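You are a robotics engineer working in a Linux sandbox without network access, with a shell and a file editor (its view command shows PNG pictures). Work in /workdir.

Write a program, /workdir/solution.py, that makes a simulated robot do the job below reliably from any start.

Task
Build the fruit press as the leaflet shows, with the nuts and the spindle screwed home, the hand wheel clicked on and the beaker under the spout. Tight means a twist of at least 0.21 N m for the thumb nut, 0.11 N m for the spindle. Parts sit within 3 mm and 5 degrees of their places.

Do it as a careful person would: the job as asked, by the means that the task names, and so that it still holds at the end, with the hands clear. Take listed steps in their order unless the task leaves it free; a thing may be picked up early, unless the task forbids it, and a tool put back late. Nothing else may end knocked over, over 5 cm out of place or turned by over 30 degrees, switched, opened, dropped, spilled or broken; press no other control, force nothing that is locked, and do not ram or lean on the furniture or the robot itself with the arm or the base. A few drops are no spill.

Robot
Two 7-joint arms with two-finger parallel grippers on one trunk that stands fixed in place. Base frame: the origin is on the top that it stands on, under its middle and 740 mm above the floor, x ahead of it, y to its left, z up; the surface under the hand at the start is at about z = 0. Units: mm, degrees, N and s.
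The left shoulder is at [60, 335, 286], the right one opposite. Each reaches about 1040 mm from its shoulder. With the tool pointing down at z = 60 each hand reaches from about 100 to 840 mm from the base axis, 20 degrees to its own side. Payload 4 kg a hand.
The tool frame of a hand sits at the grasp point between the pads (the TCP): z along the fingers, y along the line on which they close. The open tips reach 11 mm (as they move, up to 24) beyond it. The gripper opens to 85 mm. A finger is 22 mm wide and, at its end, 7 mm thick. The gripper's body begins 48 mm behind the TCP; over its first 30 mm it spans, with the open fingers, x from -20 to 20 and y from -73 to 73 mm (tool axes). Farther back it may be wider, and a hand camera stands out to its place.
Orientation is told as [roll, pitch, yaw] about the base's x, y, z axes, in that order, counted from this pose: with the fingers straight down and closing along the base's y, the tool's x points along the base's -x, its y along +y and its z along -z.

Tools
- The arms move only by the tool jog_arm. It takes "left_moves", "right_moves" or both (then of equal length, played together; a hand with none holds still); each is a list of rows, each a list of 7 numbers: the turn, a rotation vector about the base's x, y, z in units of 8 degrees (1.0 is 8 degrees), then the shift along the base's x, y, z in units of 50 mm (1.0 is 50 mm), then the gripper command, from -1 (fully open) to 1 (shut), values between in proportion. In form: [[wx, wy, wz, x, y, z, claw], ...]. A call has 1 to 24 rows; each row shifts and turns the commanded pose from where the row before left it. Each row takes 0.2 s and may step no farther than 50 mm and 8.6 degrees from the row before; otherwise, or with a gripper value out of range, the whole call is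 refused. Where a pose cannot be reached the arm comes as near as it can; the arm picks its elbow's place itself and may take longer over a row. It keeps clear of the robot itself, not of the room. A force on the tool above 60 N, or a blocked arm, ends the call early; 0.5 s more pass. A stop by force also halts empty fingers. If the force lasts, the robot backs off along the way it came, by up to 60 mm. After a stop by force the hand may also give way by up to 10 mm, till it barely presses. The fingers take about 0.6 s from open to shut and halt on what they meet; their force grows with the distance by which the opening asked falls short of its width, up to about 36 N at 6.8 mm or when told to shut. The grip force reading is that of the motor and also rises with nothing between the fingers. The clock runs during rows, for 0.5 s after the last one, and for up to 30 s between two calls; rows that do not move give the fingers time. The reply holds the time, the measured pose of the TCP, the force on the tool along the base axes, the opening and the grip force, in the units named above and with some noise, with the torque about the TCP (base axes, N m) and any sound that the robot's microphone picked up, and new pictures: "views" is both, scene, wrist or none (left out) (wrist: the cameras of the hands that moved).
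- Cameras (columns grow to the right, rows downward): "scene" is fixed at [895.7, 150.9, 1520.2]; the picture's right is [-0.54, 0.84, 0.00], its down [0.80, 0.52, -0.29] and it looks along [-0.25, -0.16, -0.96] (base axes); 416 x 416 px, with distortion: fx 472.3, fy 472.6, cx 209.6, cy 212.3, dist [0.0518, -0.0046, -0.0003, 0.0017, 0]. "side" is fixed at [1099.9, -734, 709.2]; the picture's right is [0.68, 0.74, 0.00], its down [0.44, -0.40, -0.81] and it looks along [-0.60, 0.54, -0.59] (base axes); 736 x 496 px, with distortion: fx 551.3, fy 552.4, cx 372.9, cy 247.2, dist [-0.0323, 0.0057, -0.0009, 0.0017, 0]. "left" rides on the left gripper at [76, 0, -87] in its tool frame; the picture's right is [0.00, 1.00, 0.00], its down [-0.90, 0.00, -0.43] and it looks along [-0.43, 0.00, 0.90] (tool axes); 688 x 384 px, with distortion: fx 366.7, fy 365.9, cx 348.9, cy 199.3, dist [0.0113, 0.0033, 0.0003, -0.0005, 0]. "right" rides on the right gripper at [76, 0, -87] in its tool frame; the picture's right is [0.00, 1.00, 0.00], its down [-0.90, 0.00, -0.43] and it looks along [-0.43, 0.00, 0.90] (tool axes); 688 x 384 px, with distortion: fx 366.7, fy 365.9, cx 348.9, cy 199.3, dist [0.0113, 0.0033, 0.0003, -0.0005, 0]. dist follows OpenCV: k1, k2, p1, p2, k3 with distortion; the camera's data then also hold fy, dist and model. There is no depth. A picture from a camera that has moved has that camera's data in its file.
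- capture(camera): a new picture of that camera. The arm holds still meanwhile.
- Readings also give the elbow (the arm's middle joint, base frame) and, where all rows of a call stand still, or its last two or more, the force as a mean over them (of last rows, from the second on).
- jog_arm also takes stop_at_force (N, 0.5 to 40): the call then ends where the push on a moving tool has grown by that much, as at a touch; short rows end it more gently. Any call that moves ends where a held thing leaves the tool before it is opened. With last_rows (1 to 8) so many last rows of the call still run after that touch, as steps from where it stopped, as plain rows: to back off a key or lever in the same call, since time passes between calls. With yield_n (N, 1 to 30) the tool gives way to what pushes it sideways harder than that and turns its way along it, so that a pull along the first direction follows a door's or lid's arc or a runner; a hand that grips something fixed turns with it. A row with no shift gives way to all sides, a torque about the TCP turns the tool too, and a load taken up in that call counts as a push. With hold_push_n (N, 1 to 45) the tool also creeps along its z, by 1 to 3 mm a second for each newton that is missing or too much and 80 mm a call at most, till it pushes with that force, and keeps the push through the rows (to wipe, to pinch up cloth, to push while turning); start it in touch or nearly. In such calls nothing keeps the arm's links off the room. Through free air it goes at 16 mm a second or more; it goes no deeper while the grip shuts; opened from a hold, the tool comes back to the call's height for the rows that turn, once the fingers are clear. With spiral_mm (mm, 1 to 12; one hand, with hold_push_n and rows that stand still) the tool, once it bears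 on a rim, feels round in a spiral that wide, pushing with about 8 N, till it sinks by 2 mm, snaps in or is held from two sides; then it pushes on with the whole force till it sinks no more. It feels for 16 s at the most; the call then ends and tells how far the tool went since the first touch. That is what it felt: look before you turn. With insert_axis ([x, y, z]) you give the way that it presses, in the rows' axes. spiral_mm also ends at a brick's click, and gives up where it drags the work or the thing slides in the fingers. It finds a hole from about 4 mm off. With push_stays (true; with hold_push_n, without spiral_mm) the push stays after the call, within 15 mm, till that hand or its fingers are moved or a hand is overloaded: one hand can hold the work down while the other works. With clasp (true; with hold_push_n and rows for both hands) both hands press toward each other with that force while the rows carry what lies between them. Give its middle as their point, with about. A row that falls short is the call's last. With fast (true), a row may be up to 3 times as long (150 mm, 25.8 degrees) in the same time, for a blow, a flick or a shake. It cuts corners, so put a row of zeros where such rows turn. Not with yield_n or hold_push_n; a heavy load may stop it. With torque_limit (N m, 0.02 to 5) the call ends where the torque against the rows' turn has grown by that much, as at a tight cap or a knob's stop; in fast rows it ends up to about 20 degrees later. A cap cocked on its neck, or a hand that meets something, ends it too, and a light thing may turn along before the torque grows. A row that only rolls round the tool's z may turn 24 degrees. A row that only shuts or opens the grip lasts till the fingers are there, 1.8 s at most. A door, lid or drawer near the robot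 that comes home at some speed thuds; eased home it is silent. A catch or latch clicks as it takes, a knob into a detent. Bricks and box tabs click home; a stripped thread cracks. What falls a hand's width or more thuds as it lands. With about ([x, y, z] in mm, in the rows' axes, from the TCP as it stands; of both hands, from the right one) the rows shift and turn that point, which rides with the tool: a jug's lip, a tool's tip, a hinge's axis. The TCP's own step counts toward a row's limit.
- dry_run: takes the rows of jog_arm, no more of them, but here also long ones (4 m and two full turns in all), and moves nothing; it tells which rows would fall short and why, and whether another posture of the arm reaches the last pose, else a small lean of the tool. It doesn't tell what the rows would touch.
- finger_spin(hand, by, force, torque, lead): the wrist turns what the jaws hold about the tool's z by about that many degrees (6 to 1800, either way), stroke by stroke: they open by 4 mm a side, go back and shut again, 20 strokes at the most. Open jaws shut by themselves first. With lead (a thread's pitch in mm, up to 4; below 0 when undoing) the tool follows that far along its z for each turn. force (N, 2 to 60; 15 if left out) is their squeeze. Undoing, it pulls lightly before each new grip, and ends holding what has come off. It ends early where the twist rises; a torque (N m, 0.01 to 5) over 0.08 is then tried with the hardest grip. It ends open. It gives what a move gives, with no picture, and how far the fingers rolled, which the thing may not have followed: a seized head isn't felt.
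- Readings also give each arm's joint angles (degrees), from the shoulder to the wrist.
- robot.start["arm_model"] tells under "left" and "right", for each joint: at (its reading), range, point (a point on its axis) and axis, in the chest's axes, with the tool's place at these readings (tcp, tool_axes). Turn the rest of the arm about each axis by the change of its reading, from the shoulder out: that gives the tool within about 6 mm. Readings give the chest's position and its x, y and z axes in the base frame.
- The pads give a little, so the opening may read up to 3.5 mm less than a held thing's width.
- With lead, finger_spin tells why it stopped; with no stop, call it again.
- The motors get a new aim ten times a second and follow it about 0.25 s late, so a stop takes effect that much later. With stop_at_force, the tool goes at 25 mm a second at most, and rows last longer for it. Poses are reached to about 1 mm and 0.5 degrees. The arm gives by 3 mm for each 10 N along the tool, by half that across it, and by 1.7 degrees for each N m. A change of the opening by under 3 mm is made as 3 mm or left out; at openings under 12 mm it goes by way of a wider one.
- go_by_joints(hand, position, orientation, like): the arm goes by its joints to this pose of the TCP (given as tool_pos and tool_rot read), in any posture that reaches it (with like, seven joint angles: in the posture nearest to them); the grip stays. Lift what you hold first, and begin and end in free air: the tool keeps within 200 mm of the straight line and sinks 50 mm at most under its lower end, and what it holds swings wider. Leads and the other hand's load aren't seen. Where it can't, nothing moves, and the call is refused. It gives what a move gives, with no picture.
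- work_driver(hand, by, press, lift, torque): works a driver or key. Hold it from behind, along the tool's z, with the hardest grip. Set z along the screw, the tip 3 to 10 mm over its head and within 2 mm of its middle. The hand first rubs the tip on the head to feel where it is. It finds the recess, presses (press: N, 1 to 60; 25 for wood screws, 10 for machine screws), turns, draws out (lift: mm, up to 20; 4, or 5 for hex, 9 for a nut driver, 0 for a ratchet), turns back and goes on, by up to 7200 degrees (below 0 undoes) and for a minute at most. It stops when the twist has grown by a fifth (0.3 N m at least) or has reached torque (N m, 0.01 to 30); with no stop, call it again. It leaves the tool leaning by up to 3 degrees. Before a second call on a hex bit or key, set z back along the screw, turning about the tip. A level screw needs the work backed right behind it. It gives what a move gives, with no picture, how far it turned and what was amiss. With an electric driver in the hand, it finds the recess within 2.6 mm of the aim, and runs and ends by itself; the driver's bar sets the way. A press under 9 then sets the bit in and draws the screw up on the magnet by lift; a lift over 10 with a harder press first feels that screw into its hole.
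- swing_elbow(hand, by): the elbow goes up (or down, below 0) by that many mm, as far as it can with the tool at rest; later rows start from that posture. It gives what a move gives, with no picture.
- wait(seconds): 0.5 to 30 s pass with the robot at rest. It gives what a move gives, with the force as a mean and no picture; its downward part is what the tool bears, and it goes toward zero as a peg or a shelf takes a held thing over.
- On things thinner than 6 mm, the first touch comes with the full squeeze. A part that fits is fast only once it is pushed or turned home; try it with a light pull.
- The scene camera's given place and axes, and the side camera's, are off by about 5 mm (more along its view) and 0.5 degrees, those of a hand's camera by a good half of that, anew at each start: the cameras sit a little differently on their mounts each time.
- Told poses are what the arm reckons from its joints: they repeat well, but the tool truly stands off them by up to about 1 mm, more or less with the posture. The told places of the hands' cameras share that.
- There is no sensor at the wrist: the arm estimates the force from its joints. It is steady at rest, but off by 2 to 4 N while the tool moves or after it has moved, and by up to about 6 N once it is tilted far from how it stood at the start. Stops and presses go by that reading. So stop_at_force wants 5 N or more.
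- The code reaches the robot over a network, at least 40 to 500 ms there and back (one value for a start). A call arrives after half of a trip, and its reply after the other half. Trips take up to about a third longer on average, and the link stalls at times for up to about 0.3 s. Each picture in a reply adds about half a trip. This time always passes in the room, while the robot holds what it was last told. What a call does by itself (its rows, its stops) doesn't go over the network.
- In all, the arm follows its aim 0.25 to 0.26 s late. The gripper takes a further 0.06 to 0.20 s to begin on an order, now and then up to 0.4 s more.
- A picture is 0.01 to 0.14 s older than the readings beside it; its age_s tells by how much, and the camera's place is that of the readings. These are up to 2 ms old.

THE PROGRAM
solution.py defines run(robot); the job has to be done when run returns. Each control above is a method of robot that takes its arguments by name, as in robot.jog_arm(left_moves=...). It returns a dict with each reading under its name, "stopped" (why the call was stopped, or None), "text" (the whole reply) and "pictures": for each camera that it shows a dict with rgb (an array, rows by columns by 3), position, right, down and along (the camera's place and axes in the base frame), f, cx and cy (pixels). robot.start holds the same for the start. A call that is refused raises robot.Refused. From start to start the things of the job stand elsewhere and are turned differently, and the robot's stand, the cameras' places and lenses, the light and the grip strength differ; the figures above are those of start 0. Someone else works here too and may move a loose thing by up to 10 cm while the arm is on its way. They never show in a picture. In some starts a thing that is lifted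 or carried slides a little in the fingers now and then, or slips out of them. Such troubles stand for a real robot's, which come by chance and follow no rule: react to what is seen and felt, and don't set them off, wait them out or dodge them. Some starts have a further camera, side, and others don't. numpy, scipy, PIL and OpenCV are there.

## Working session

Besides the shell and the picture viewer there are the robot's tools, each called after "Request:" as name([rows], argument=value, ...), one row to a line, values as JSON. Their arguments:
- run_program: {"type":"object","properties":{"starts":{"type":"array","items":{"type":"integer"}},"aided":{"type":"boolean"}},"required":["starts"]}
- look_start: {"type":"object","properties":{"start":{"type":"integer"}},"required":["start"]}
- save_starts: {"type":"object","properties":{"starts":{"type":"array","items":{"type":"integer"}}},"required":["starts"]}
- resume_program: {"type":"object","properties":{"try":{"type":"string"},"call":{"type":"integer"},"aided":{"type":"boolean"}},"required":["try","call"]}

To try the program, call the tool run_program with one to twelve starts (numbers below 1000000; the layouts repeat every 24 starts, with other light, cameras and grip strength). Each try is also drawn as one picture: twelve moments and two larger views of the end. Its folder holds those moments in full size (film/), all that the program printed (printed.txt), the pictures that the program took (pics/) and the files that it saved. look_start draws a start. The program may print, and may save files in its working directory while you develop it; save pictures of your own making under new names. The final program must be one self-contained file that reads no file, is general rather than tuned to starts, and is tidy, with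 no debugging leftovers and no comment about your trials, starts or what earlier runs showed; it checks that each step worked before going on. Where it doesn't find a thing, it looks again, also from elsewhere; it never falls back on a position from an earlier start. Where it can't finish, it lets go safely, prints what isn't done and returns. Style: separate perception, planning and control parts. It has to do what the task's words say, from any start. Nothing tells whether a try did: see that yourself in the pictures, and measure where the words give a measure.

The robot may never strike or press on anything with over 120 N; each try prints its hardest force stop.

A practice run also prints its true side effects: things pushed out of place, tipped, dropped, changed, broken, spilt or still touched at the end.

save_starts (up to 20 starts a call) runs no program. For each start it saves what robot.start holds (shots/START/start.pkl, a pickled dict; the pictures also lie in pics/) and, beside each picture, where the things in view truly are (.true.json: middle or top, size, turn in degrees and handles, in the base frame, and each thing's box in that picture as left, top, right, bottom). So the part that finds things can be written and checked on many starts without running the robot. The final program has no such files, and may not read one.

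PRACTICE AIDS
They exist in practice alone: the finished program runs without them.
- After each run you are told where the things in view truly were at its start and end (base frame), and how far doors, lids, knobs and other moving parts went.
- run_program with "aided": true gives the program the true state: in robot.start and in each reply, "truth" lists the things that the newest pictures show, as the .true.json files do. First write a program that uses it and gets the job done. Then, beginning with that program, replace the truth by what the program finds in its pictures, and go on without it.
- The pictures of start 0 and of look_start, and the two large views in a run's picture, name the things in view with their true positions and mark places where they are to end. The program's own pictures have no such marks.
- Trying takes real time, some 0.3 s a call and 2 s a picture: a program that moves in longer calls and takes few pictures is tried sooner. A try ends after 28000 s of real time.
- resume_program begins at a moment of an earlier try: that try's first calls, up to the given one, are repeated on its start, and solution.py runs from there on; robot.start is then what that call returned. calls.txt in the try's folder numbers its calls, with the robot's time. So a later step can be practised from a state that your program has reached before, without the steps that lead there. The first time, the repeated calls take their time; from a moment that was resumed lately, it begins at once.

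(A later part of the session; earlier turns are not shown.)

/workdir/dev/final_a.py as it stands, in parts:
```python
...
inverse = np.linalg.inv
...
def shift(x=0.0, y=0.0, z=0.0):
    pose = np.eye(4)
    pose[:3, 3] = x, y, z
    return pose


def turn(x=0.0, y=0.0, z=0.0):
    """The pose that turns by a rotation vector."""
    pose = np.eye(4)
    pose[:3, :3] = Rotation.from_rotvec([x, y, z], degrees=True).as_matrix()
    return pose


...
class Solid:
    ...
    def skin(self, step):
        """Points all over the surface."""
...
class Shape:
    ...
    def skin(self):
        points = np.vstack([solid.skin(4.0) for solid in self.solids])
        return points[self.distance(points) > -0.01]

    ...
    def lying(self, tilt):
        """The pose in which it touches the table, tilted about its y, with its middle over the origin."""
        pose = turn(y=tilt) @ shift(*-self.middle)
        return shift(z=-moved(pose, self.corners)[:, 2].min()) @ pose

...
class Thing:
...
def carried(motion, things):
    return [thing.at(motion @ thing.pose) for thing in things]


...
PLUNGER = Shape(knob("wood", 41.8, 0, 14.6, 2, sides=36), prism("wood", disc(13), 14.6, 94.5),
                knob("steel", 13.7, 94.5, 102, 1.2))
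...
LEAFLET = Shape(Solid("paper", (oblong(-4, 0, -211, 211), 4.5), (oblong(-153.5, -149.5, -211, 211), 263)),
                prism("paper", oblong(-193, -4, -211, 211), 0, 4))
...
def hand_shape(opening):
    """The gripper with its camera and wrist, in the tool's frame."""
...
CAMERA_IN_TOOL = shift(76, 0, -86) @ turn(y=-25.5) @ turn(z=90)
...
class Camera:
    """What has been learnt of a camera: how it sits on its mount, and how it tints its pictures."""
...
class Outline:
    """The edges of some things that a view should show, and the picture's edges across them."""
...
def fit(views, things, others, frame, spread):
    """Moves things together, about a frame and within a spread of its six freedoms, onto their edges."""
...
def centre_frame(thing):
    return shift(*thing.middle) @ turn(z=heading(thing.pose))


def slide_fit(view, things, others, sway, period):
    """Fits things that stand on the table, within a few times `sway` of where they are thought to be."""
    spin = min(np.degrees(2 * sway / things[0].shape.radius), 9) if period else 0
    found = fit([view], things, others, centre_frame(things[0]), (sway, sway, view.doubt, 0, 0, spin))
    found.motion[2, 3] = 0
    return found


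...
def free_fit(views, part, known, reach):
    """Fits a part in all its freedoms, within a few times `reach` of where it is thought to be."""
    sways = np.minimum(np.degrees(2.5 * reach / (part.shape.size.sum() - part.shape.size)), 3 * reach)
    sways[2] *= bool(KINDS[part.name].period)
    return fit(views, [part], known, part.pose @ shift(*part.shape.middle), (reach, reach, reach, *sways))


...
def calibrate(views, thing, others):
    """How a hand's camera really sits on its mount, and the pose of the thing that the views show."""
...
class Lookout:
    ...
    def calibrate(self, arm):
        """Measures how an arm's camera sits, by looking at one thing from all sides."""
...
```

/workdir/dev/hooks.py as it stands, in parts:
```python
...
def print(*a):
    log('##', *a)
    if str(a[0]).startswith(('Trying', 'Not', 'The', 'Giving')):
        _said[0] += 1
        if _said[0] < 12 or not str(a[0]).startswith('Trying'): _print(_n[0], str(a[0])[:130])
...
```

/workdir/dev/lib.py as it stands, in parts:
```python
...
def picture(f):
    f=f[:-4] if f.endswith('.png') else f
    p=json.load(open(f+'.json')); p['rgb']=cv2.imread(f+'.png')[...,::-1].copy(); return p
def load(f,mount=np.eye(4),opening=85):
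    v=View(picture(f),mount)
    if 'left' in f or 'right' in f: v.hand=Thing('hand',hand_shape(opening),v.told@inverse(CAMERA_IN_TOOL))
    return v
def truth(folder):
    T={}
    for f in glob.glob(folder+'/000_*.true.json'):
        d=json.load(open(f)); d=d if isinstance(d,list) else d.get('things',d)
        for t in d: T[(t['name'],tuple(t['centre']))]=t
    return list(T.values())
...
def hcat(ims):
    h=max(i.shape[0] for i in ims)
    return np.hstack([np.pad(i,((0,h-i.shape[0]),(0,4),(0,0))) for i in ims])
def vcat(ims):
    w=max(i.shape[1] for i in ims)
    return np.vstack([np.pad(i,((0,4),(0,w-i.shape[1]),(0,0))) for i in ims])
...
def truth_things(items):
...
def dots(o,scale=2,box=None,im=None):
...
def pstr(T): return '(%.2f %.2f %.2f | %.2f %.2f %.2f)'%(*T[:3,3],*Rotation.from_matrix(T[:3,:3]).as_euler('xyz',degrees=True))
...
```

Request:
run_program(starts=[121,122,123,124,125,126,127,128,129,130,131,132])

```text
start 121: the program ran to its end; ended at 1385 s after 346 calls; force stops 0; side effects: none; picture: runs/022_start121/film.png
truly, at the start (base frame, mm): fruit press base middle [552.0, 243.0, 123.0], turned 94.0 degrees; stave middle [741.0, -93.0, 57.0], turned -81.0 degrees; stave middle [733.0, -42.0, 57.0], turned -81.0 degrees; stave middle [724.0, 10.0, 57.0], turned -81.0 degrees; stave middle [716.0, 61.0, 57.0], turned -81.0 degrees; stave middle [686.0, -102.0, 57.0], turned -81.0 degrees; stave middle [678.0, -51.0, 57.0], turned -81.0 degrees; stave middle [669.0, 0.0, 57.0], turned -81.0 degrees; stave middle [661.0, 52.0, 57.0], turned -81.0 degrees; black hoop middle [419.0, 460.0, 8.0], turned 85.0 degrees; brass hoop middle [510.0, 30.0, 8.0], turned 88.0 degrees; plunger middle [508.0, -103.0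, 51.0], turned 64.0 degrees; cross beam middle [710.0, 575.0, 10.0], turned 90.0 degrees; juice beaker middle [739.0, 316.0, 24.0], turned 56.0 degrees; thumb nut middle [599.0, 479.0, 12.0], turned 98.0 degrees; thumb nut middle [645.0, 422.0, 12.0], turned 81.0 degrees
truly, at the end (base frame, mm): fruit press base middle [552.0, 243.0, 123.0], turned 94.0 degrees; stave middle [526.0, 190.0, 127.0], turned -176.0 degrees; stave middle [519.0, 291.0, 127.0], turned 4.0 degrees; stave middle [472.0, 237.0, 127.0], turned 94.0 degrees; stave middle [561.0, 207.0, 127.0], turned -131.0 degrees; stave middle [573.0, 244.0, 127.0], turned -86.0 degrees; stave middle [556.0, 279.0, 127.0], turned -41.0 degrees; stave middle [484.0, 274.0, 127.0], turned 49.0 degrees; stave middle [489.0, 202.0, 127.0], turned 140.0 degrees; black hoop middle [522.0, 241.0, 118.0], turned 94.0 degrees; brass hoop middle [522.0, 241.0, 162.0], turned 94.0 degrees; plunger middle [523.0, 241.0, 141.0], turned 98.0 degrees; cross beam middle [522.0, 241.0, 225.0], turned -86.0 degrees; juice beaker middle [627.0, 248.0, 36.0], turned 149.0 degrees; thumb nut middle [515.0, 342.0, 247.0], turned 16.0 degrees; thumb nut middle [529.0, 139.0, 247.0], turned 13.0 degrees
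Trying again, as the nut is not where it should be.
The press is built.

start 122: the program ran to its end; ended at 1606 s after 460 calls; force stops 0; side effects: none; picture: runs/022_start122/film.png
truly, at the start (base frame, mm): fruit press base middle [521.0, 249.0, 123.0], turned 103.0 degrees; stave middle [731.0, -137.0, 57.0], turned -100.0 degrees; stave middle [740.0, -86.0, 57.0], turned -100.0 degrees; stave middle [749.0, -35.0, 57.0], turned -100.0 degrees; stave middle [758.0, 17.0, 57.0], turned -100.0 degrees; stave middle [676.0, -128.0, 57.0], turned -100.0 degrees; stave middle [685.0, -76.0, 57.0], turned -100.0 degrees; stave middle [693.0, -25.0, 57.0], turned -100.0 degrees; stave middle [702.0, 26.0, 57.0], turned -100.0 degrees; black hoop middle [476.0, 478.0, 8.0], turned 89.0 degrees; brass hoop middle [525.0, 14.0, 8.0], turned 90.0 degrees; plunger middle [537.0, -151.0, 51.0], turned 106.0 degrees; cross beam middle [732.0, 587.0, 10.0], turned 94.0 degrees; juice beaker middle [707.0, 244.0, 24.0], turned 61.0 degrees; thumb nut middle [699.0, 408.0, 12.0], turned 110.0 degrees; thumb nut middle [670.0, 512.0, 12.0], turned 80.0 degrees
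truly, at the end (base frame, mm): fruit press base middle [521.0, 249.0, 123.0], turned 103.0 degrees; stave middle [504.0, 193.0, 127.0], turned -167.0 degrees; stave middle [482.0, 292.0, 127.0], turned 13.0 degrees; stave middle [542.0, 253.0, 127.0], turned -78.0 degrees; stave middle [450.0, 269.0, 127.0], turned 58.0 degrees; stave middle [443.0, 231.0, 127.0], turned 103.0 degrees; stave middle [465.0, 199.0, 127.0], turned 148.0 degrees; stave middle [520.0, 286.0, 127.0], turned -33.0 degrees; stave middle [536.0, 215.0, 127.0], turned -122.0 degrees; black hoop middle [492.0, 243.0, 118.0], turned 102.0 degrees; brass hoop middle [493.0, 243.0, 162.0], turned 102.0 degrees; plunger middle [402.0, -8.0, 28.0], turned 143.0 degrees; cross beam middle [732.0, 587.0, 10.0], turned 94.0 degrees; juice beaker middle [707.0, 244.0, 24.0], turned 61.0 degrees; thumb nut middle [699.0, 408.0, 12.0], turned 110.0 degrees; thumb nut middle [670.0, 512.0, 12.0], turned 80.0 degrees
Trying again, as the left arm was stopped: stopped in row 24 (left hand): the held thing left the tool; the commanded pose is now the measured one.
Trying again, as the plunger is not where it should be.
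Trying again, as the plunger is not where it should be.
Trying again, as the plunger is not where it should be.
Trying again, as the plunger is not where it should be.
Trying again, as the plunger is not where it should be.
Trying again, as the plunger is not where it should be.
Trying again, as the plunger is not where it should be.
Trying again, as the plunger is not where it should be.
Trying again, as the plunger is not where it should be.
Trying again, as the plunger is not where it should be.
Giving up, as the plunger could not be put in its place.
Not fitted: plunger, beam, nut, nut, spindle, wheel, beaker.

start 123: the program ran to its end; ended at 1438 s after 370 calls; force stops 0; side effects: none; picture: runs/022_start123/film.png
truly, at the start (base frame, mm): fruit press base middle [586.0, 243.0, 123.0], turned 91.0 degrees; stave middle [726.0, -103.0, 57.0], turned -95.0 degrees; stave middle [730.0, -52.0, 57.0], turned -95.0 degrees; stave middle [735.0, 0.0, 57.0], turned -95.0 degrees; stave middle [739.0, 52.0, 57.0], turned -95.0 degrees; stave middle [670.0, -98.0, 57.0], turned -95.0 degrees; stave middle [674.0, -47.0, 57.0], turned -95.0 degrees; stave middle [679.0, 5.0, 57.0], turned -95.0 degrees; stave middle [683.0, 57.0, 57.0], turned -95.0 degrees; black hoop middle [495.0, 447.0, 8.0], turned 90.0 degrees; brass hoop middle [481.0, 41.0, 8.0], turned 90.0 degrees; plunger middle [429.0, -110.0, 51.0], turned 103.0 degrees; cross beam middle [748.0, 542.0, 10.0], turned 87.0 degrees; juice beaker middle [737.0, 355.0, 24.0], turned 88.0 degrees; thumb nut middle [674.0, 433.0, 12.0], turned 106.0 degrees; thumb nut middle [629.0, 485.0, 12.0], turned 93.0 degrees
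truly, at the end (base frame, mm): fruit press base middle [586.0, 243.0, 123.0], turned 91.0 degrees; stave middle [558.0, 191.0, 127.0], turned -179.0 degrees; stave middle [556.0, 293.0, 127.0], turned 1.0 degrees; stave middle [608.0, 243.0, 127.0], turned -89.0 degrees; stave middle [522.0, 205.0, 127.0], turned 137.0 degrees; stave middle [506.0, 241.0, 127.0], turned 91.0 degrees; stave middle [592.0, 279.0, 127.0], turned -44.0 degrees; stave middle [594.0, 207.0, 127.0], turned -134.0 degrees; stave middle [521.0, 277.0, 127.0], turned 46.0 degrees; black hoop middle [556.0, 242.0, 118.0], turned 91.0 degrees; brass hoop middle [558.0, 242.0, 162.0], turned 91.0 degrees; plunger middle [557.0, 242.0, 141.0], turned 134.0 degrees; cross beam middle [557.0, 243.0, 225.0], turned 91.0 degrees; juice beaker middle [662.0, 244.0, 36.0], turned 30.0 degrees; thumb nut middle [559.0, 140.0, 247.0], turned 30.0 degrees; thumb nut middle [555.0, 344.0, 247.0], turned 48.0 degrees
Trying again, as the left arm was stopped: stopped in row 11 (left hand): the held thing left the tool; the commanded pose is now the measured one.
The press is built.

start 124: the program ran to its end; ended at 2030 s after 487 calls; force stops 0; side effects: none; picture: runs/022_start124/film.png
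truly, at the start (base frame, mm): fruit press base middle [566.0, 271.0, 123.0], turned 89.0 degrees; stave middle [735.0, -123.0, 57.0], turned -83.0 degrees; stave middle [729.0, -71.0, 57.0], turned -83.0 degrees; stave middle [722.0, -20.0, 57.0], turned -83.0 degrees; stave middle [715.0, 32.0, 57.0], turned -83.0 degrees; stave middle [680.0, -130.0, 57.0], turned -83.0 degrees; stave middle [673.0, -78.0, 57.0], turned -83.0 degrees; stave middle [666.0, -27.0, 57.0], turned -83.0 degrees; stave middle [660.0, 25.0, 57.0], turned -83.0 degrees; black hoop middle [509.0, 490.0, 8.0], turned 91.0 degrees; brass hoop middle [471.0, 9.0, 8.0], turned 90.0 degrees; plunger middle [446.0, -135.0, 51.0], turned 64.0 degrees; cross beam middle [724.0, 580.0, 10.0], turned 91.0 degrees; juice beaker middle [742.0, 321.0, 24.0], turned 64.0 degrees; thumb nut middle [736.0, 422.0, 12.0], turned 112.0 degrees; thumb nut middle [647.0, 466.0, 12.0], turned 76.0 degrees
truly, at the end (base frame, mm): fruit press base middle [566.0, 271.0, 123.0], turned 89.0 degrees; stave middle [536.0, 221.0, 127.0], turned 179.0 degrees; stave middle [538.0, 323.0, 127.0], turned -1.0 degrees; stave middle [486.0, 273.0, 127.0], turned 89.0 degrees; stave middle [572.0, 235.0, 127.0], turned -136.0 degrees; stave middle [587.0, 271.0, 127.0], turned -91.0 degrees; stave middle [574.0, 307.0, 127.0], turned -47.0 degrees; stave middle [501.0, 308.0, 127.0], turned 44.0 degrees; stave middle [500.0, 237.0, 127.0], turned 134.0 degrees; black hoop middle [537.0, 272.0, 118.0], turned 88.0 degrees; brass hoop middle [537.0, 271.0, 162.0], turned 88.0 degrees; plunger middle [537.0, 272.0, 141.0], turned -110.0 degrees; cross beam middle [537.0, 271.0, 225.0], turned -91.0 degrees; juice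 beaker middle [642.0, 270.0, 36.0], turned 152.0 degrees; thumb nut middle [534.0, 170.0, 247.0], turned -152.0 degrees; thumb nut middle [539.0, 374.0, 247.0], turned 26.0 degrees
Trying again, as the black hoop is not where it should be.
Trying again, as the left arm was stopped: stopped in row 6 (left hand): the held thing left the tool; the commanded pose is now the measured one.
Trying again, as the left arm was stopped: stopped in row 24 (left hand): the held thing left the tool; the commanded pose is now the measured one.
Trying again, as the left arm was stopped: stopped in row 5 (left hand): the held thing left the tool; the commanded pose is now the measured one.
Trying again, as the nut does not screw home.
Trying again, as the left arm does not get to where it is sent.
The press is built.

start 125: the program ran to its end; ended at 1485 s after 350 calls; force stops 0; side effects: none; picture: runs/022_start125/film.png
truly, at the start (base frame, mm): fruit press base middle [507.0, 258.0, 123.0], turned 90.0 degrees; stave middle [723.0, -30.0, 57.0], turned -97.0 degrees; stave middle [730.0, 22.0, 57.0], turned -97.0 degrees; stave middle [737.0, 73.0, 57.0], turned -97.0 degrees; stave middle [743.0, 125.0, 57.0], turned -97.0 degrees; stave middle [668.0, -23.0, 57.0], turned -97.0 degrees; stave middle [674.0, 29.0, 57.0], turned -97.0 degrees; stave middle [681.0, 80.0, 57.0], turned -97.0 degrees; stave middle [688.0, 132.0, 57.0], turned -97.0 degrees; black hoop middle [503.0, 470.0, 8.0], turned 85.0 degrees; brass hoop middle [503.0, 36.0, 8.0], turned 80.0 degrees; plunger middle [502.0, -119.0, 51.0], turned 61.0 degrees; cross beam middle [726.0, 595.0, 10.0], turned 81.0 degrees; juice beaker middle [747.0, 279.0, 24.0], turned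 96.0 degrees; thumb nut middle [653.0, 331.0, 12.0], turned 72.0 degrees; thumb nut middle [657.0, 428.0, 12.0], turned 128.0 degrees
truly, at the end (base frame, mm): fruit press base middle [507.0, 258.0, 123.0], turned 90.0 degrees; stave middle [477.0, 207.0, 127.0], turned 180.0 degrees; stave middle [478.0, 309.0, 127.0], turned 0.0 degrees; stave middle [528.0, 258.0, 127.0], turned -90.0 degrees; stave middle [427.0, 258.0, 127.0], turned 90.0 degrees; stave middle [514.0, 294.0, 127.0], turned -45.0 degrees; stave middle [513.0, 222.0, 127.0], turned -135.0 degrees; stave middle [442.0, 294.0, 127.0], turned 45.0 degrees; stave middle [441.0, 222.0, 127.0], turned 135.0 degrees; black hoop middle [477.0, 258.0, 118.0], turned 90.0 degrees; brass hoop middle [478.0, 258.0, 162.0], turned 90.0 degrees; plunger middle [478.0, 258.0, 141.0], turned 90.0 degrees; cross beam middle [478.0, 257.0, 225.0], turned -90.0 degrees; juice beaker middle [583.0, 258.0, 36.0], turned 5.0 degrees; thumb nut middle [478.0, 360.0, 247.0], turned 47.0 degrees; thumb nut middle [477.0, 156.0, 247.0], turned 58.0 degrees
Trying again, as the stave is not where it should be.
The press is built.

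start 126: the program ran to its end; ended at 1410 s after 331 calls; force stops 0; side effects: none; picture: runs/022_start126/film.png
truly, at the start (base frame, mm): fruit press base middle [561.0, 263.0, 123.0], turned 88.0 degrees; stave middle [703.0, -108.0, 57.0], turned -95.0 degrees; stave middle [708.0, -56.0, 57.0], turned -95.0 degrees; stave middle [713.0, -4.0, 57.0], turned -95.0 degrees; stave middle [718.0, 48.0, 57.0], turned -95.0 degrees; stave middle [647.0, -102.0, 57.0], turned -95.0 degrees; stave middle [652.0, -51.0, 57.0], turned -95.0 degrees; stave middle [657.0, 1.0, 57.0], turned -95.0 degrees; stave middle [662.0, 53.0, 57.0], turned -95.0 degrees; black hoop middle [471.0, 509.0, 8.0], turned 84.0 degrees; brass hoop middle [440.0, 37.0, 8.0], turned 102.0 degrees; plunger middle [561.0, -113.0, 51.0], turned 73.0 degrees; cross beam middle [717.0, 603.0, 10.0], turned 85.0 degrees; juice beaker middle [746.0, 222.0, 24.0], turned 71.0 degrees; thumb nut middle [721.0, 449.0, 12.0], turned 66.0 degrees; thumb nut middle [592.0, 497.0, 12.0], turned 99.0 degrees
truly, at the end (base frame, mm): fruit press base middle [561.0, 263.0, 123.0], turned 88.0 degrees; stave middle [530.0, 213.0, 127.0], turned 178.0 degrees; stave middle [533.0, 314.0, 127.0], turned -2.0 degrees; stave middle [582.0, 262.0, 127.0], turned -91.0 degrees; stave middle [568.0, 299.0, 127.0], turned -47.0 degrees; stave middle [481.0, 265.0, 127.0], turned 89.0 degrees; stave middle [567.0, 226.0, 127.0], turned -136.0 degrees; stave middle [496.0, 300.0, 127.0], turned 43.0 degrees; stave middle [494.0, 228.0, 127.0], turned 134.0 degrees; black hoop middle [531.0, 264.0, 118.0], turned 89.0 degrees; brass hoop middle [532.0, 263.0, 162.0], turned 89.0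 degrees; plunger middle [532.0, 263.0, 141.0], turned 116.0 degrees; cross beam middle [532.0, 263.0, 225.0], turned -91.0 degrees; juice beaker middle [636.0, 262.0, 36.0], turned -22.0 degrees; thumb nut middle [529.0, 162.0, 247.0], turned 7.0 degrees; thumb nut middle [534.0, 366.0, 247.0], turned 54.0 degrees
The press is built.

start 127: the program ran to its end; ended at 1529 s after 377 calls; force stops 0; side effects: none; picture: runs/022_start127/film.png
truly, at the start (base frame, mm): fruit press base middle [507.0, 251.0, 123.0], turned 83.0 degrees; stave middle [745.0, -75.0, 57.0], turned -86.0 degrees; stave middle [741.0, -24.0, 57.0], turned -86.0 degrees; stave middle [737.0, 28.0, 57.0], turned -86.0 degrees; stave middle [733.0, 80.0, 57.0], turned -86.0 degrees; stave middle [689.0, -80.0, 57.0], turned -86.0 degrees; stave middle [685.0, -28.0, 57.0], turned -86.0 degrees; stave middle [681.0, 24.0, 57.0], turned -86.0 degrees; stave middle [677.0, 76.0, 57.0], turned -86.0 degrees; black hoop middle [442.0, 468.0, 8.0], turned 88.0 degrees; brass hoop middle [473.0, 27.0, 8.0], turned 90.0 degrees; plunger middle [493.0, -140.0, 51.0], turned 86.0 degrees; cross beam middle [732.0, 547.0, 10.0], turned 98.0 degrees; juice beaker middle [734.0, 342.0, 24.0], turned 102.0 degrees; thumb nut middle [664.0, 322.0, 12.0], turned 97.0 degrees; thumb nut middle [667.0, 507.0, 12.0], turned 93.0 degrees
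truly, at the end (base frame, mm): fruit press base middle [507.0, 251.0, 123.0], turned 83.0 degrees; stave middle [471.0, 205.0, 127.0], turned 173.0 degrees; stave middle [484.0, 305.0, 127.0], turned -7.0 degrees; stave middle [427.0, 262.0, 127.0], turned 83.0 degrees; stave middle [508.0, 215.0, 127.0], turned -142.0 degrees; stave middle [528.0, 248.0, 127.0], turned -98.0 degrees; stave middle [518.0, 286.0, 127.0], turned -52.0 degrees; stave middle [446.0, 296.0, 127.0], turned 37.0 degrees; stave middle [437.0, 224.0, 127.0], turned 127.0 degrees; black hoop middle [477.0, 256.0, 118.0], turned 82.0 degrees; brass hoop middle [477.0, 256.0, 162.0], turned 82.0 degrees; plunger middle [478.0, 255.0, 141.0], turned 123.0 degrees; cross beam middle [477.0, 255.0, 225.0], turned -98.0 degrees; juice beaker middle [582.0, 241.0, 36.0], turned 4.0 degrees; thumb nut middle [491.0, 356.0, 247.0], turned 79.0 degrees; thumb nut middle [464.0, 154.0, 247.0], turned 30.0 degrees
Trying again, as the wheel is not where it should be.
Trying again, as the left arm was stopped: stopped in row 6 (left hand): the held thing left the tool; the commanded pose is now the measured one.
The press is built.

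start 128: the program ran to its end; ended at 1460 s after 351 calls; force stops 0; side effects: none; picture: runs/022_start128/film.png
truly, at the start (base frame, mm): fruit press base middle [563.0, 274.0, 123.0], turned 91.0 degrees; stave middle [757.0, -95.0, 57.0], turned -79.0 degrees; stave middle [748.0, -44.0, 57.0], turned -79.0 degrees; stave middle [738.0, 7.0, 57.0], turned -79.0 degrees; stave middle [728.0, 59.0, 57.0], turned -79.0 degrees; stave middle [702.0, -105.0, 57.0], turned -79.0 degrees; stave middle [693.0, -54.0, 57.0], turned -79.0 degrees; stave middle [683.0, -3.0, 57.0], turned -79.0 degrees; stave middle [673.0, 48.0, 57.0], turned -79.0 degrees; black hoop middle [493.0, 492.0, 8.0], turned 94.0 degrees; brass hoop middle [497.0, 24.0, 8.0], turned 97.0 degrees; plunger middle [515.0, -138.0, 51.0], turned 112.0 degrees; cross beam middle [737.0, 528.0, 10.0], turned 98.0 degrees; juice beaker middle [732.0, 290.0, 24.0], turned 95.0 degrees; thumb nut middle [612.0, 438.0, 12.0], turned 92.0 degrees; thumb nut middle [638.0, 494.0, 12.0], turned 76.0 degrees
truly, at the end (base frame, mm): fruit press base middle [563.0, 274.0, 123.0], turned 91.0 degrees; stave middle [535.0, 222.0, 127.0], turned -179.0 degrees; stave middle [533.0, 324.0, 127.0], turned 1.0 degrees; stave middle [483.0, 272.0, 127.0], turned 91.0 degrees; stave middle [571.0, 238.0, 127.0], turned -134.0 degrees; stave middle [585.0, 274.0, 127.0], turned -89.0 degrees; stave middle [569.0, 310.0, 127.0], turned -44.0 degrees; stave middle [497.0, 308.0, 127.0], turned 46.0 degrees; stave middle [499.0, 236.0, 127.0], turned 136.0 degrees; black hoop middle [533.0, 273.0, 118.0], turned 90.0 degrees; brass hoop middle [534.0, 272.0, 162.0], turned 91.0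 degrees; plunger middle [534.0, 273.0, 141.0], turned 139.0 degrees; cross beam middle [534.0, 273.0, 225.0], turned -89.0 degrees; juice beaker middle [639.0, 275.0, 36.0], turned -176.0 degrees; thumb nut middle [532.0, 375.0, 247.0], turned -112.0 degrees; thumb nut middle [536.0, 171.0, 247.0], turned 22.0 degrees
Trying again, as the beam is not where it should be.
The press is built.

start 129: the program ran to its end; ended at 1417 s after 351 calls; force stops 0; side effects: none; picture: runs/022_start129/film.png
truly, at the start (base frame, mm): fruit press base middle [560.0, 255.0, 123.0], turned 100.0 degrees; stave middle [739.0, -123.0, 57.0], turned -90.0 degrees; stave middle [739.0, -71.0, 57.0], turned -90.0 degrees; stave middle [739.0, -19.0, 57.0], turned -90.0 degrees; stave middle [740.0, 33.0, 57.0], turned -90.0 degrees; stave middle [683.0, -122.0, 57.0], turned -90.0 degrees; stave middle [683.0, -70.0, 57.0], turned -90.0 degrees; stave middle [683.0, -18.0, 57.0], turned -90.0 degrees; stave middle [684.0, 34.0, 57.0], turned -90.0 degrees; black hoop middle [483.0, 489.0, 8.0], turned 96.0 degrees; brass hoop middle [508.0, 11.0, 8.0], turned 94.0 degrees; plunger middle [595.0, -133.0, 51.0], turned 107.0 degrees; cross beam middle [723.0, 576.0, 10.0], turned 91.0 degrees; juice beaker middle [734.0, 355.0, 24.0], turned 100.0 degrees; thumb nut middle [658.0, 440.0, 12.0], turned 98.0 degrees; thumb nut middle [665.0, 512.0, 12.0], turned 65.0 degrees
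truly, at the end (base frame, mm): fruit press base middle [560.0, 255.0, 123.0], turned 100.0 degrees; stave middle [540.0, 200.0, 127.0], turned -170.0 degrees; stave middle [522.0, 301.0, 127.0], turned 10.0 degrees; stave middle [481.0, 241.0, 127.0], turned 100.0 degrees; stave middle [501.0, 208.0, 127.0], turned 145.0 degrees; stave middle [581.0, 258.0, 127.0], turned -81.0 degrees; stave middle [561.0, 292.0, 127.0], turned -36.0 degrees; stave middle [572.0, 221.0, 127.0], turned -126.0 degrees; stave middle [490.0, 280.0, 127.0], turned 54.0 degrees; black hoop middle [531.0, 250.0, 118.0], turned 99.0 degrees; brass hoop middle [531.0, 250.0, 162.0], turned 100.0 degrees; plunger middle [531.0, 250.0, 141.0], turned 147.0 degrees; cross beam middle [531.0, 250.0, 225.0], turned -81.0 degrees; juice beaker middle [635.0, 267.0, 36.0], turned 49.0 degrees; thumb nut middle [514.0, 351.0, 247.0], turned 52.0 degrees; thumb nut middle [548.0, 150.0, 247.0], turned 4.0 degrees
The press is built.

start 130: the program ran to its end; ended at 1391 s after 350 calls; force stops 0; side effects: none; picture: runs/022_start130/film.png
truly, at the start (base frame, mm): fruit press base middle [534.0, 249.0, 123.0], turned 79.0 degrees; stave middle [742.0, -88.0, 57.0], turned -81.0 degrees; stave middle [734.0, -36.0, 57.0], turned -81.0 degrees; stave middle [725.0, 15.0, 57.0], turned -81.0 degrees; stave middle [717.0, 66.0, 57.0], turned -81.0 degrees; stave middle [687.0, -97.0, 57.0], turned -81.0 degrees; stave middle [678.0, -45.0, 57.0], turned -81.0 degrees; stave middle [670.0, 6.0, 57.0], turned -81.0 degrees; stave middle [662.0, 57.0, 57.0], turned -81.0 degrees; black hoop middle [455.0, 505.0, 8.0], turned 109.0 degrees; brass hoop middle [510.0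, 33.0, 8.0], turned 91.0 degrees; plunger middle [488.0, -103.0, 51.0], turned 83.0 degrees; cross beam middle [732.0, 588.0, 10.0], turned 85.0 degrees; juice beaker middle [708.0, 246.0, 24.0], turned 90.0 degrees; thumb nut middle [722.0, 427.0, 12.0], turned 79.0 degrees; thumb nut middle [648.0, 458.0, 12.0], turned 63.0 degrees
truly, at the end (base frame, mm): fruit press base middle [534.0, 249.0, 123.0], turned 79.0 degrees; stave middle [496.0, 204.0, 127.0], turned 169.0 degrees; stave middle [514.0, 305.0, 127.0], turned -10.0 degrees; stave middle [455.0, 264.0, 127.0], turned 79.0 degrees; stave middle [534.0, 212.0, 127.0], turned -145.0 degrees; stave middle [555.0, 245.0, 127.0], turned -101.0 degrees; stave middle [547.0, 284.0, 127.0], turned -56.0 degrees; stave middle [476.0, 296.0, 127.0], turned 34.0 degrees; stave middle [463.0, 226.0, 127.0], turned 124.0 degrees; black hoop middle [506.0, 255.0, 118.0], turned 80.0 degrees; brass hoop middle [505.0, 254.0, 162.0], turned 79.0 degrees; plunger middle [506.0, 255.0, 141.0], turned 113.0 degrees; cross beam middle [505.0, 255.0, 225.0], turned 79.0 degrees; juice beaker middle [609.0, 235.0, 36.0], turned 169.0 degrees; thumb nut middle [486.0, 154.0, 247.0], turned 11.0 degrees; thumb nut middle [524.0, 355.0, 247.0], turned 27.0 degrees
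Trying again, as the plunger is not where it should be.
The press is built.

start 131: the program ran to its end; ended at 1414 s after 334 calls; force stops 0; side effects: none; picture: runs/022_start131/film.png
truly, at the start (base frame, mm): fruit press base middle [547.0, 244.0, 123.0], turned 92.0 degrees; stave middle [746.0, -117.0, 57.0], turned -77.0 degrees; stave middle [735.0, -66.0, 57.0], turned -77.0 degrees; stave middle [723.0, -15.0, 57.0], turned -77.0 degrees; stave middle [711.0, 35.0, 57.0], turned -77.0 degrees; stave middle [692.0, -129.0, 57.0], turned -77.0 degrees; stave middle [680.0, -79.0, 57.0], turned -77.0 degrees; stave middle [668.0, -28.0, 57.0], turned -77.0 degrees; stave middle [657.0, 23.0, 57.0], turned -77.0 degrees; black hoop middle [411.0, 451.0, 8.0], turned 86.0 degrees; brass hoop middle [495.0, 31.0, 8.0], turned 85.0 degrees; plunger middle [550.0, -132.0, 51.0], turned 98.0 degrees; cross beam middle [731.0, 544.0, 10.0], turned 89.0 degrees; juice beaker middle [728.0, 229.0, 24.0], turned 83.0 degrees; thumb nut middle [670.0, 414.0, 12.0], turned 83.0 degrees; thumb nut middle [596.0, 438.0, 12.0], turned 113.0 degrees
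truly, at the end (base frame, mm): fruit press base middle [547.0, 244.0, 123.0], turned 92.0 degrees; stave middle [519.0, 192.0, 127.0], turned -178.0 degrees; stave middle [516.0, 294.0, 127.0], turned 2.0 degrees; stave middle [467.0, 241.0, 127.0], turned 92.0 degrees; stave middle [554.0, 208.0, 127.0], turned -133.0 degrees; stave middle [568.0, 244.0, 127.0], turned -89.0 degrees; stave middle [552.0, 280.0, 127.0], turned -43.0 degrees; stave middle [480.0, 278.0, 127.0], turned 47.0 degrees; stave middle [483.0, 206.0, 127.0], turned 137.0 degrees; black hoop middle [517.0, 244.0, 118.0], turned 92.0 degrees; brass hoop middle [518.0, 243.0, 162.0], turned 92.0 degrees; plunger middle [518.0, 243.0, 141.0], turned 130.0 degrees; cross beam middle [518.0, 243.0, 225.0], turned -88.0 degrees; juice beaker middle [623.0, 246.0, 36.0], turned -171.0 degrees; thumb nut middle [521.0, 141.0, 247.0], turned 13.0 degrees; thumb nut middle [514.0, 345.0, 247.0], turned 73.0 degrees
The press is built.

start 132: the program ran to its end; ended at 1470 s after 334 calls; force stops 0; side effects: none; picture: runs/022_start132/film.png
truly, at the start (base frame, mm): fruit press base middle [545.0, 257.0, 123.0], turned 91.0 degrees; stave middle [707.0, -129.0, 57.0], turned -96.0 degrees; stave middle [712.0, -77.0, 57.0], turned -96.0 degrees; stave middle [718.0, -25.0, 57.0], turned -96.0 degrees; stave middle [723.0, 27.0, 57.0], turned -96.0 degrees; stave middle [652.0, -123.0, 57.0], turned -96.0 degrees; stave middle [657.0, -71.0, 57.0], turned -96.0 degrees; stave middle [662.0, -20.0, 57.0], turned -96.0 degrees; stave middle [667.0, 32.0, 57.0], turned -96.0 degrees; black hoop middle [486.0, 477.0, 8.0], turned 95.0 degrees; brass hoop middle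 [499.0, 33.0, 8.0], turned 80.0 degrees; plunger middle [558.0, -160.0, 51.0], turned 58.0 degrees; cross beam middle [733.0, 557.0, 10.0], turned 91.0 degrees; juice beaker middle [737.0, 279.0, 24.0], turned 115.0 degrees; thumb nut middle [635.0, 411.0, 12.0], turned 95.0 degrees; thumb nut middle [608.0, 517.0, 12.0], turned 80.0 degrees
truly, at the end (base frame, mm): fruit press base middle [545.0, 257.0, 123.0], turned 91.0 degrees; stave middle [517.0, 206.0, 127.0], turned -178.0 degrees; stave middle [514.0, 307.0, 127.0], turned 1.0 degrees; stave middle [566.0, 257.0, 127.0], turned -89.0 degrees; stave middle [551.0, 293.0, 127.0], turned -44.0 degrees; stave middle [465.0, 255.0, 127.0], turned 91.0 degrees; stave middle [552.0, 221.0, 127.0], turned -134.0 degrees; stave middle [478.0, 292.0, 127.0], turned 46.0 degrees; stave middle [480.0, 220.0, 127.0], turned 137.0 degrees; black hoop middle [515.0, 257.0, 118.0], turned 91.0 degrees; brass hoop middle [516.0, 257.0, 162.0], turned 91.0 degrees; plunger middle [516.0, 257.0, 141.0], turned 88.0 degrees; cross beam middle [515.0, 256.0, 225.0], turned -89.0 degrees; juice beaker middle [621.0, 258.0, 36.0], turned -154.0 degrees; thumb nut middle [518.0, 154.0, 247.0], turned 41.0 degrees; thumb nut middle [513.0, 358.0, 247.0], turned 42.0 degrees
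The press is built.
```

View /workdir/runs/022_start122/film.png

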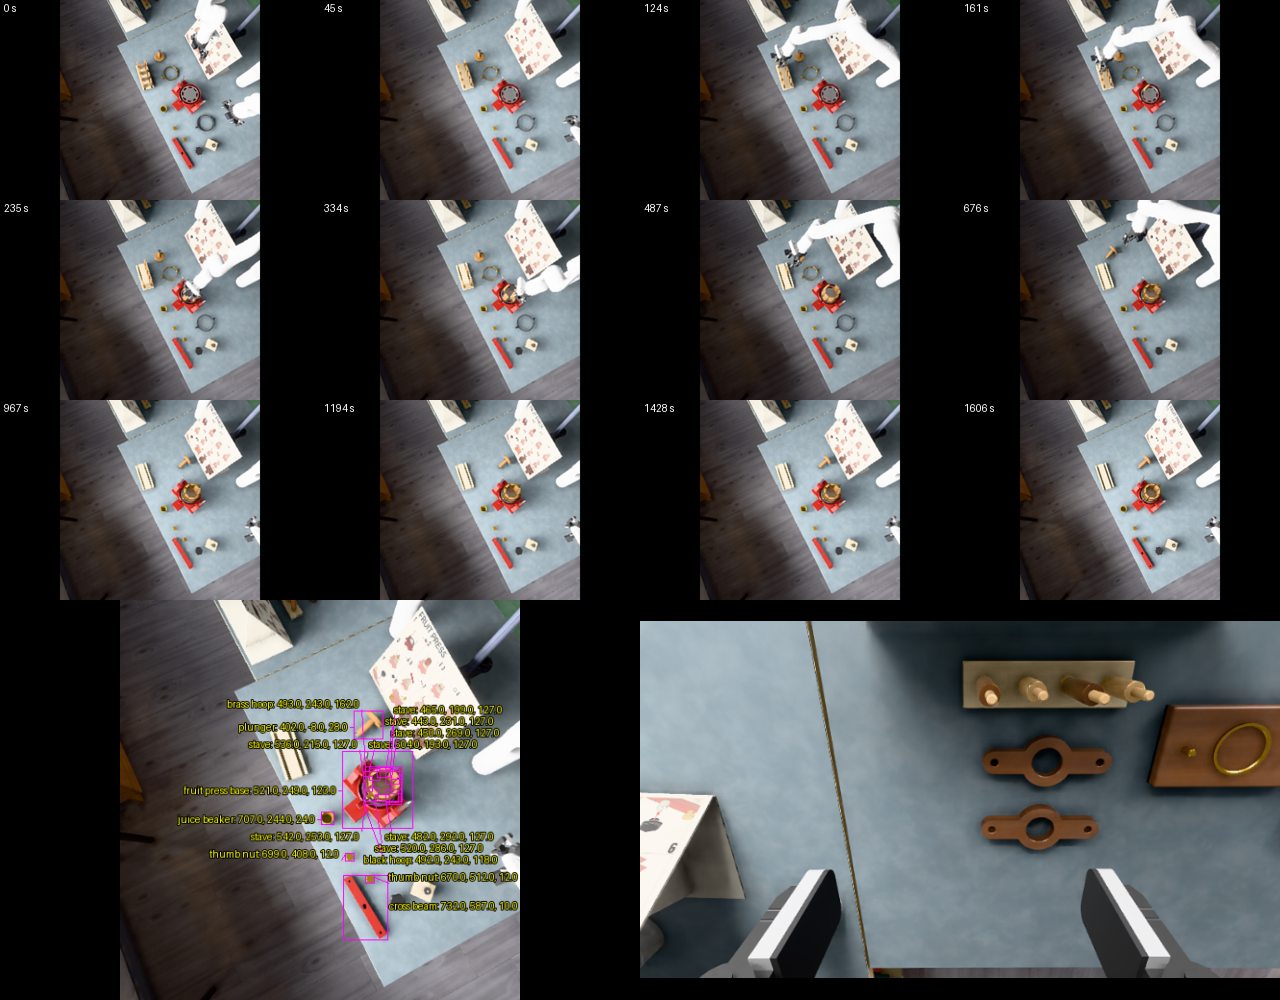

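```bash
cd /workdir/runs/022_start122; ls; ls pics/*.png | wc -l; ls pics/*.png | tail -75 | tr '\n' ' '; python3 - <<'EOF'
import json,glob
for f in sorted(glob.glob('pics/*left.json'))[-68:-40]:
    d=json.load(open(f)); print(f,[round(x) for x in d['position']],[round(x,2) for x in d['along']])
EOF
```

```text
calls.txt
film
film.png
pics
printed.txt
solution.py
139
pics/286_left.png pics/289_left.png pics/291_left.png pics/295_right.png pics/297_right.png pics/299_right.png pics/302_right.png pics/304_right.png pics/307_right.png pics/309_right.png pics/311_right.png pics/313_right.png pics/317_right.png pics/319_right.png pics/325_right.png pics/332_right.png pics/334_right.png pics/337_right.png pics/339_right.png pics/347_left.png pics/349_left.png pics/353_right.png pics/355_right.png pics/357_right.png pics/359_right.png pics/365_left.png pics/367_left.png pics/371_right.png pics/373_right.png pics/375_right.png pics/377_right.png pics/383_left.png pics/385_left.png pics/389_right.png pics/391_right.png pics/393_right.png pics/395_right.png pics/401_left.png pics/403_left.png pics/407_right.png pics/409_right.png pics/411_right.png pics/413_right.png pics/419_left.png pics/421_left.png pics/425_right.png pics/427_right.png pics/429_right.png pics/431_right.png pics/437_left.png pics/439_left.png pics/443_right.png pics/445_right.png pics/447_right.png pics/449_right.png pics/455_left.png pics/457_left.png pics/461_right.png pics/463_right.png pics/465_right.png pics/467_right.png pics/473_left.png pics/475_left.png pics/479_right.png pics/481_right.png pics/483_right.png pics/485_right.png pics/491_left.png pics/493_left.png pics/497_right.png pics/499_right.png pics/501_right.png pics/503_right.png pics/509_left.png pics/511_left.png pics/076_left.json [480, 304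, 356] [-0.02, 0.09, -1.0]
pics/080_left.json [784, -41, 282] [-0.09, 0.02, -1.0]
pics/082_left.json [783, -41, 249] [-0.09, 0.02, -1.0]
pics/089_left.json [578, 261, 401] [-0.1, -0.02, -0.99]
pics/096_left.json [576, 262, 351] [-0.09, -0.02, -1.0]
pics/100_left.json [569, -109, 230] [0.7, -0.12, -0.7]
pics/102_left.json [568, -110, 196] [0.7, -0.12, -0.7]
pics/111_left.json [550, 257, 348] [-0.7, -0.16, -0.7]
pics/120_left.json [555, 258, 340] [-0.75, -0.18, -0.64]
pics/127_left.json [549, 256, 299] [-0.69, -0.15, -0.7]
pics/130_left.json [681, -68, 281] [0.06, 0.15, -0.99]
pics/133_left.json [681, -68, 251] [0.06, 0.15, -0.99]
pics/140_left.json [557, 259, 400] [-0.14, 0.09, -0.99]
pics/146_left.json [558, 260, 350] [-0.14, 0.09, -0.99]
pics/149_left.json [713, 122, 244] [-0.08, -0.61, -0.79]
pics/151_left.json [717, 121, 214] [-0.1, -0.6, -0.8]
pics/158_left.json [586, 299, 364] [-0.33, -0.52, -0.79]
pics/164_left.json [584, 298, 315] [-0.32, -0.51, -0.8]
pics/167_left.json [739, 20, 232] [0.08, -0.01, -1.0]
pics/169_left.json [745, 19, 222] [0.08, -0.01, -1.0]
pics/174_left.json [716, 25, 209] [0.08, -0.01, -1.0]
pics/181_left.json [684, 30, 233] [0.08, -0.01, -1.0]
pics/183_left.json [684, -35, 271] [0.11, 0.31, -0.94]
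pics/185_left.json [686, -37, 238] [0.09, 0.32, -0.94]
pics/192_left.json [487, 322, 390] [-0.17, -0.28, -0.94]
pics/199_left.json [488, 323, 340] [-0.17, -0.28, -0.94]
pics/203_left.json [666, -73, 234] [0.08, -0.01, -1.0]
pics/205_left.json [672, -75, 223] [0.08, -0.01, -1.0]
```

```bash
cd /workdir/runs/022_start122; ls pics/*.png | sed -n 48,70p | tr '\n' ' '; python3 - <<'EOF'
import cv2,numpy as np,json
fs=['317_right','319_right','325_right','332_right','347_left','349_left','365_left','367_left','509_left']
ims=[]
for f in fs:
    im=cv2.imread(f'pics/{f}.png'); cv2.putText(im,f,(5,20),0,.7,(0,0,255),2); ims.append(im)
    d=json.load(open(f'pics/{f}.json')); print(f,np.round(d['position']),np.round(d['along'],2),np.round(d['right'],2))
cv2.imwrite('/tmp/a.png',cv2.resize(np.vstack([np.hstack(ims[i:i+3]) for i in (0,3,6)]),None,fx=.8,fy=.8,interpolation=cv2.INTER_AREA))
EOF
```

```text
pics/210_left.png pics/217_left.png pics/219_left.png pics/221_left.png pics/228_left.png pics/234_left.png pics/236_left.png pics/238_left.png pics/245_left.png pics/252_left.png pics/254_left.png pics/257_left.png pics/263_left.png pics/270_left.png pics/273_left.png pics/275_left.png pics/284_left.png pics/286_left.png pics/289_left.png pics/291_left.png pics/295_right.png pics/297_right.png pics/299_right.png 317_right [ 692. -169.  184.] [-0.55 -0.18 -0.82] [ 0.31 -0.95  0.  ]
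319_right [ 688. -172.  148.] [-0.55 -0.18 -0.82] [ 0.31 -0.95  0.  ]
325_right [486.  12. 150.] [-0.56 -0.15 -0.81] [ 0.26 -0.97 -0.01]
332_right [ 381. -183.  392.] [ 0.05  0.42 -0.91] [-0.99  0.11  0.  ]
347_left [577.  32.  78.] [-0.94 -0.21 -0.25] [ 0.22 -0.97 -0.  ]
349_left [552.  26.  61.] [-0.95 -0.21 -0.25] [ 0.21 -0.98 -0.  ]
365_left [577.  32.  80.] [-0.94 -0.21 -0.26] [ 0.22 -0.98  0.  ]
367_left [553.  26.  62.] [-0.94 -0.21 -0.25] [ 0.22 -0.98 -0.  ]
509_left [576.  32.  80.] [-0.94 -0.22 -0.25] [ 0.22 -0.97 -0.  ]
```

View /tmp/a.png

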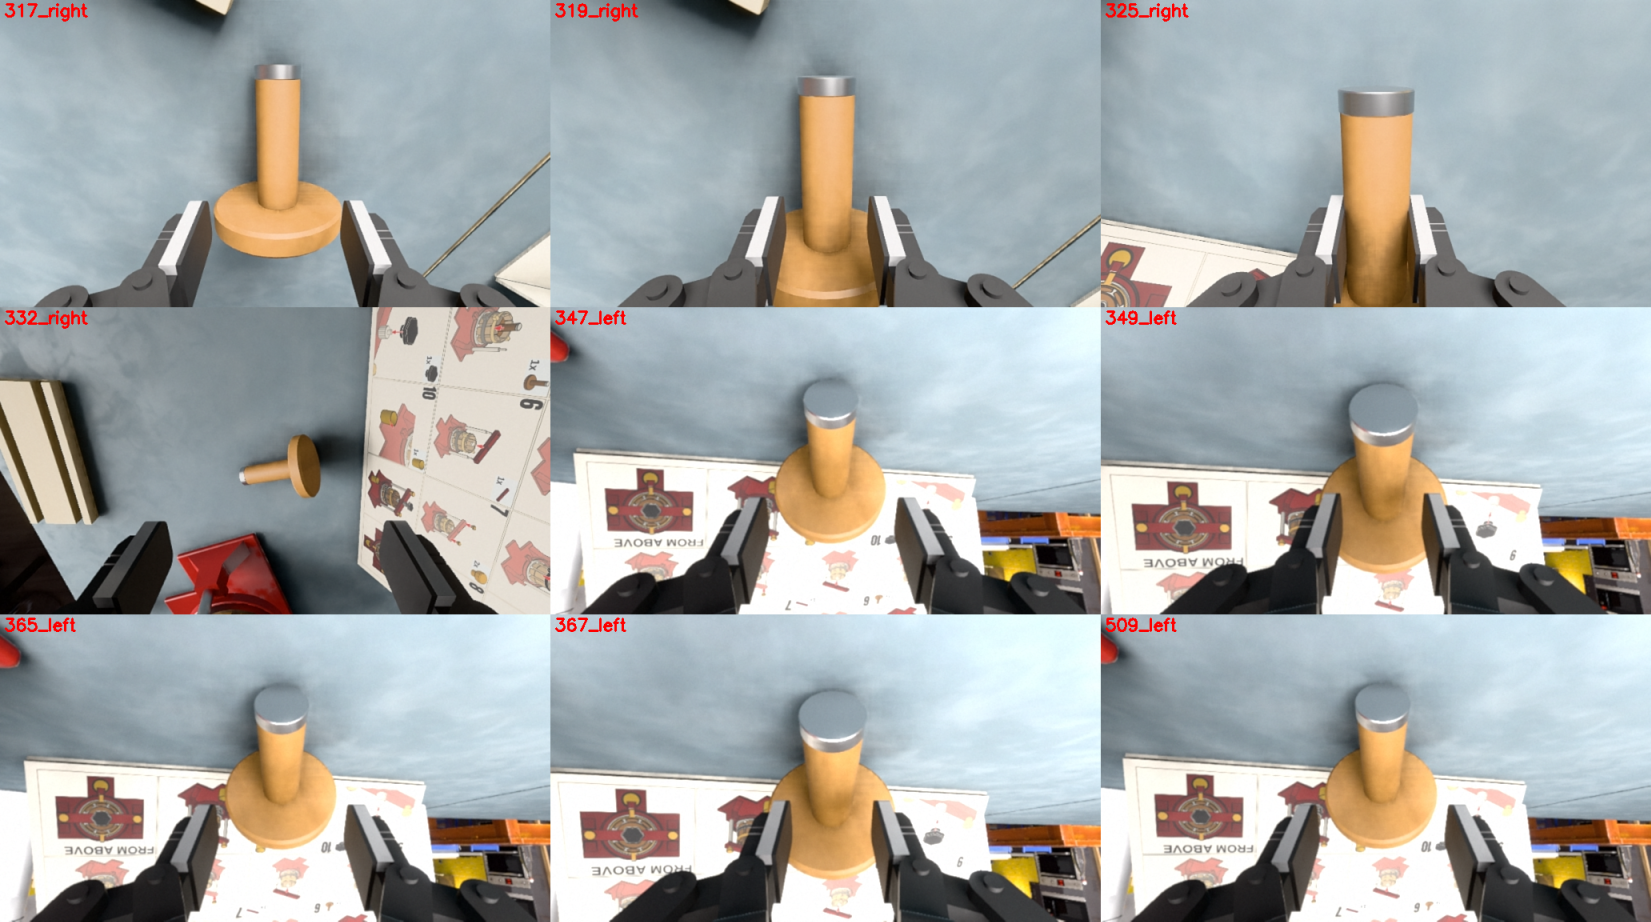

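```bash
cd /workdir/dev; cat > rp.py <<'EOF'
"""offline helper for runs of the final build (no dump)"""
from lib import *
class Raw:
    def __init__(s,name):
        s.dir=glob.glob(f'/workdir/runs/{name}*')[0]; s.shots='/workdir/shots/%d/pics'%(int(s.dir.split('start')[-1])%24)
        s.T=truth_things(truth(s.shots)); s.cams={'left':Camera(),'right':Camera()}
    def numbers(s,side): return [int(f.split('/')[-1][:3]) for f in sorted(glob.glob(s.dir+f'/pics/*_{side}.png'))]
    def view(s,n,side,opening=85):
        v=s.cams[side].view(picture(s.dir+f'/pics/{n:03d}_{side}')); v.hand=Thing('hand',hand_shape(opening),v.told@inverse(CAMERA_IN_TOOL)); return v
    def cal(s,side,ns,thing,others=()):
        V=[s.view(n,side) for n in ns]; m,p=calibrate(V,thing,list(others)); s.cams[side].mount=m; return p
EOF
cat > t78.py <<'EOF'
from rp import *
R=Raw('022_start122'); print(R.numbers('left')[:12],R.numbers('right')[:12])
for n in R.numbers('left')[:10]:
    d=json.load(open(R.dir+f'/pics/{n:03d}_left.json')); print(n,np.round(d['position']))
base=R.T[0]; print(base.name)
EOF
OMP_NUM_THREADS=1 python3 t78.py
```

```text
[0, 19, 22, 24, 27, 31, 34, 37, 39, 47, 55, 59] [0, 15, 295, 297, 299, 302, 304, 307, 309, 311, 313, 317]
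0 [340. 469. 383.]
19 [585. 513. 551.]
22 [574. 222. 578.]
24 [614. 315. 388.]
27 [418. 359. 388.]
31 [374. 162. 388.]
34 [570. 119. 387.]
37 [ 744. -137.  286.]
39 [ 743. -139.  253.]
47 [507. 181. 406.]
base
```

```bash
cd /workdir/dev; cat > t78.py <<'EOF'
from rp import *
R=Raw('022_start122'); base=R.T[0]
R.view(19,'left'); p=R.cal('left',[22,24,27,31,34],base,R.T[1:]); print(pstr(R.cams['left'].mount),pstr(p))
R.view(15,'right'); p=R.cal('right',[295,297,299,302,304],base); print(pstr(R.cams['right'].mount),pstr(p))
V=[R.view(n,'right') for n in (353,355,357,359)]
P=shift(402,-8)@turn(z=13)@PLUNGER.lying(108); part=Thing('plunger',PLUNGER,P)
L=[Thing('leaflet',LEAFLET,pickle.load(open('/workdir/tmp/leaf0.pkl','rb'))[2])]
f=fit(V,L,[],centre_frame(L[0]),(8,8,0,0,0,1)); print('leaf',f.support); L=carried(f.motion,L)
f=free_fit(V,part,L,3); part.pose=f.motion@part.pose; f=free_fit(V,part,L,2); part.pose=f.motion@part.pose; print(f.support,f.extent,part.middle,part.tilt,part.skin[:,2].min())
ims=[]
for n,op,sway in ((347,56,5),(349,36,2)):
    v=R.view(n,'left',op); f=slide_fit(v,[part],L,sway,360); print(n,'slide',f.support,f.extent,pstr(inverse(centre_frame(part))@f.motion@centre_frame(part)))
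    part.pose=f.motion@part.pose
    ims.append(dots(Outline(v,[part],L,4),2)[100:560,400:1000])
    g=fit([v],[part],L,centre_frame(part),(2,2,1,1,1,3)); print('   free',g.support,pstr(inverse(centre_frame(part))@g.motion@centre_frame(part)))
    ims.append(dots(Outline(v,carried(g.motion,[part]),L,4),2)[100:560,400:1000])
cv2.imwrite('/tmp/a.png',vcat([hcat(ims[:2]),hcat(ims[2:])]))
EOF
OMP_NUM_THREADS=1 python3 t78.py
```

```text
(-1.31 1.53 -0.36 | -0.26 0.06 -0.03) (493.62 242.67 0.00 | 0.00 0.00 12.79)
(0.16 -1.80 2.99 | -0.13 0.35 -0.01) (493.06 242.46 -0.00 | 0.00 0.00 12.67)
leaf 0.8121621471584165
0.6863857768969172 475.4868793352018 [403.5   -7.26  26.69] 108.33604824835543 -1.9099641258001583
347 slide 0.4501532436320433 193.0905475502836 (3.34 -0.20 0.00 | 0.00 0.00 -0.29)
   free 0.605364779808807 (-1.09 0.01 -0.22 | 0.00 1.06 0.07)
349 slide 0.4078458723455892 157.18323552639544 (1.18 0.21 0.00 | 0.00 0.00 0.37)
   free 0.5404070758099231 (-2.87 -0.11 0.24 | 0.05 1.01 -0.21)
```

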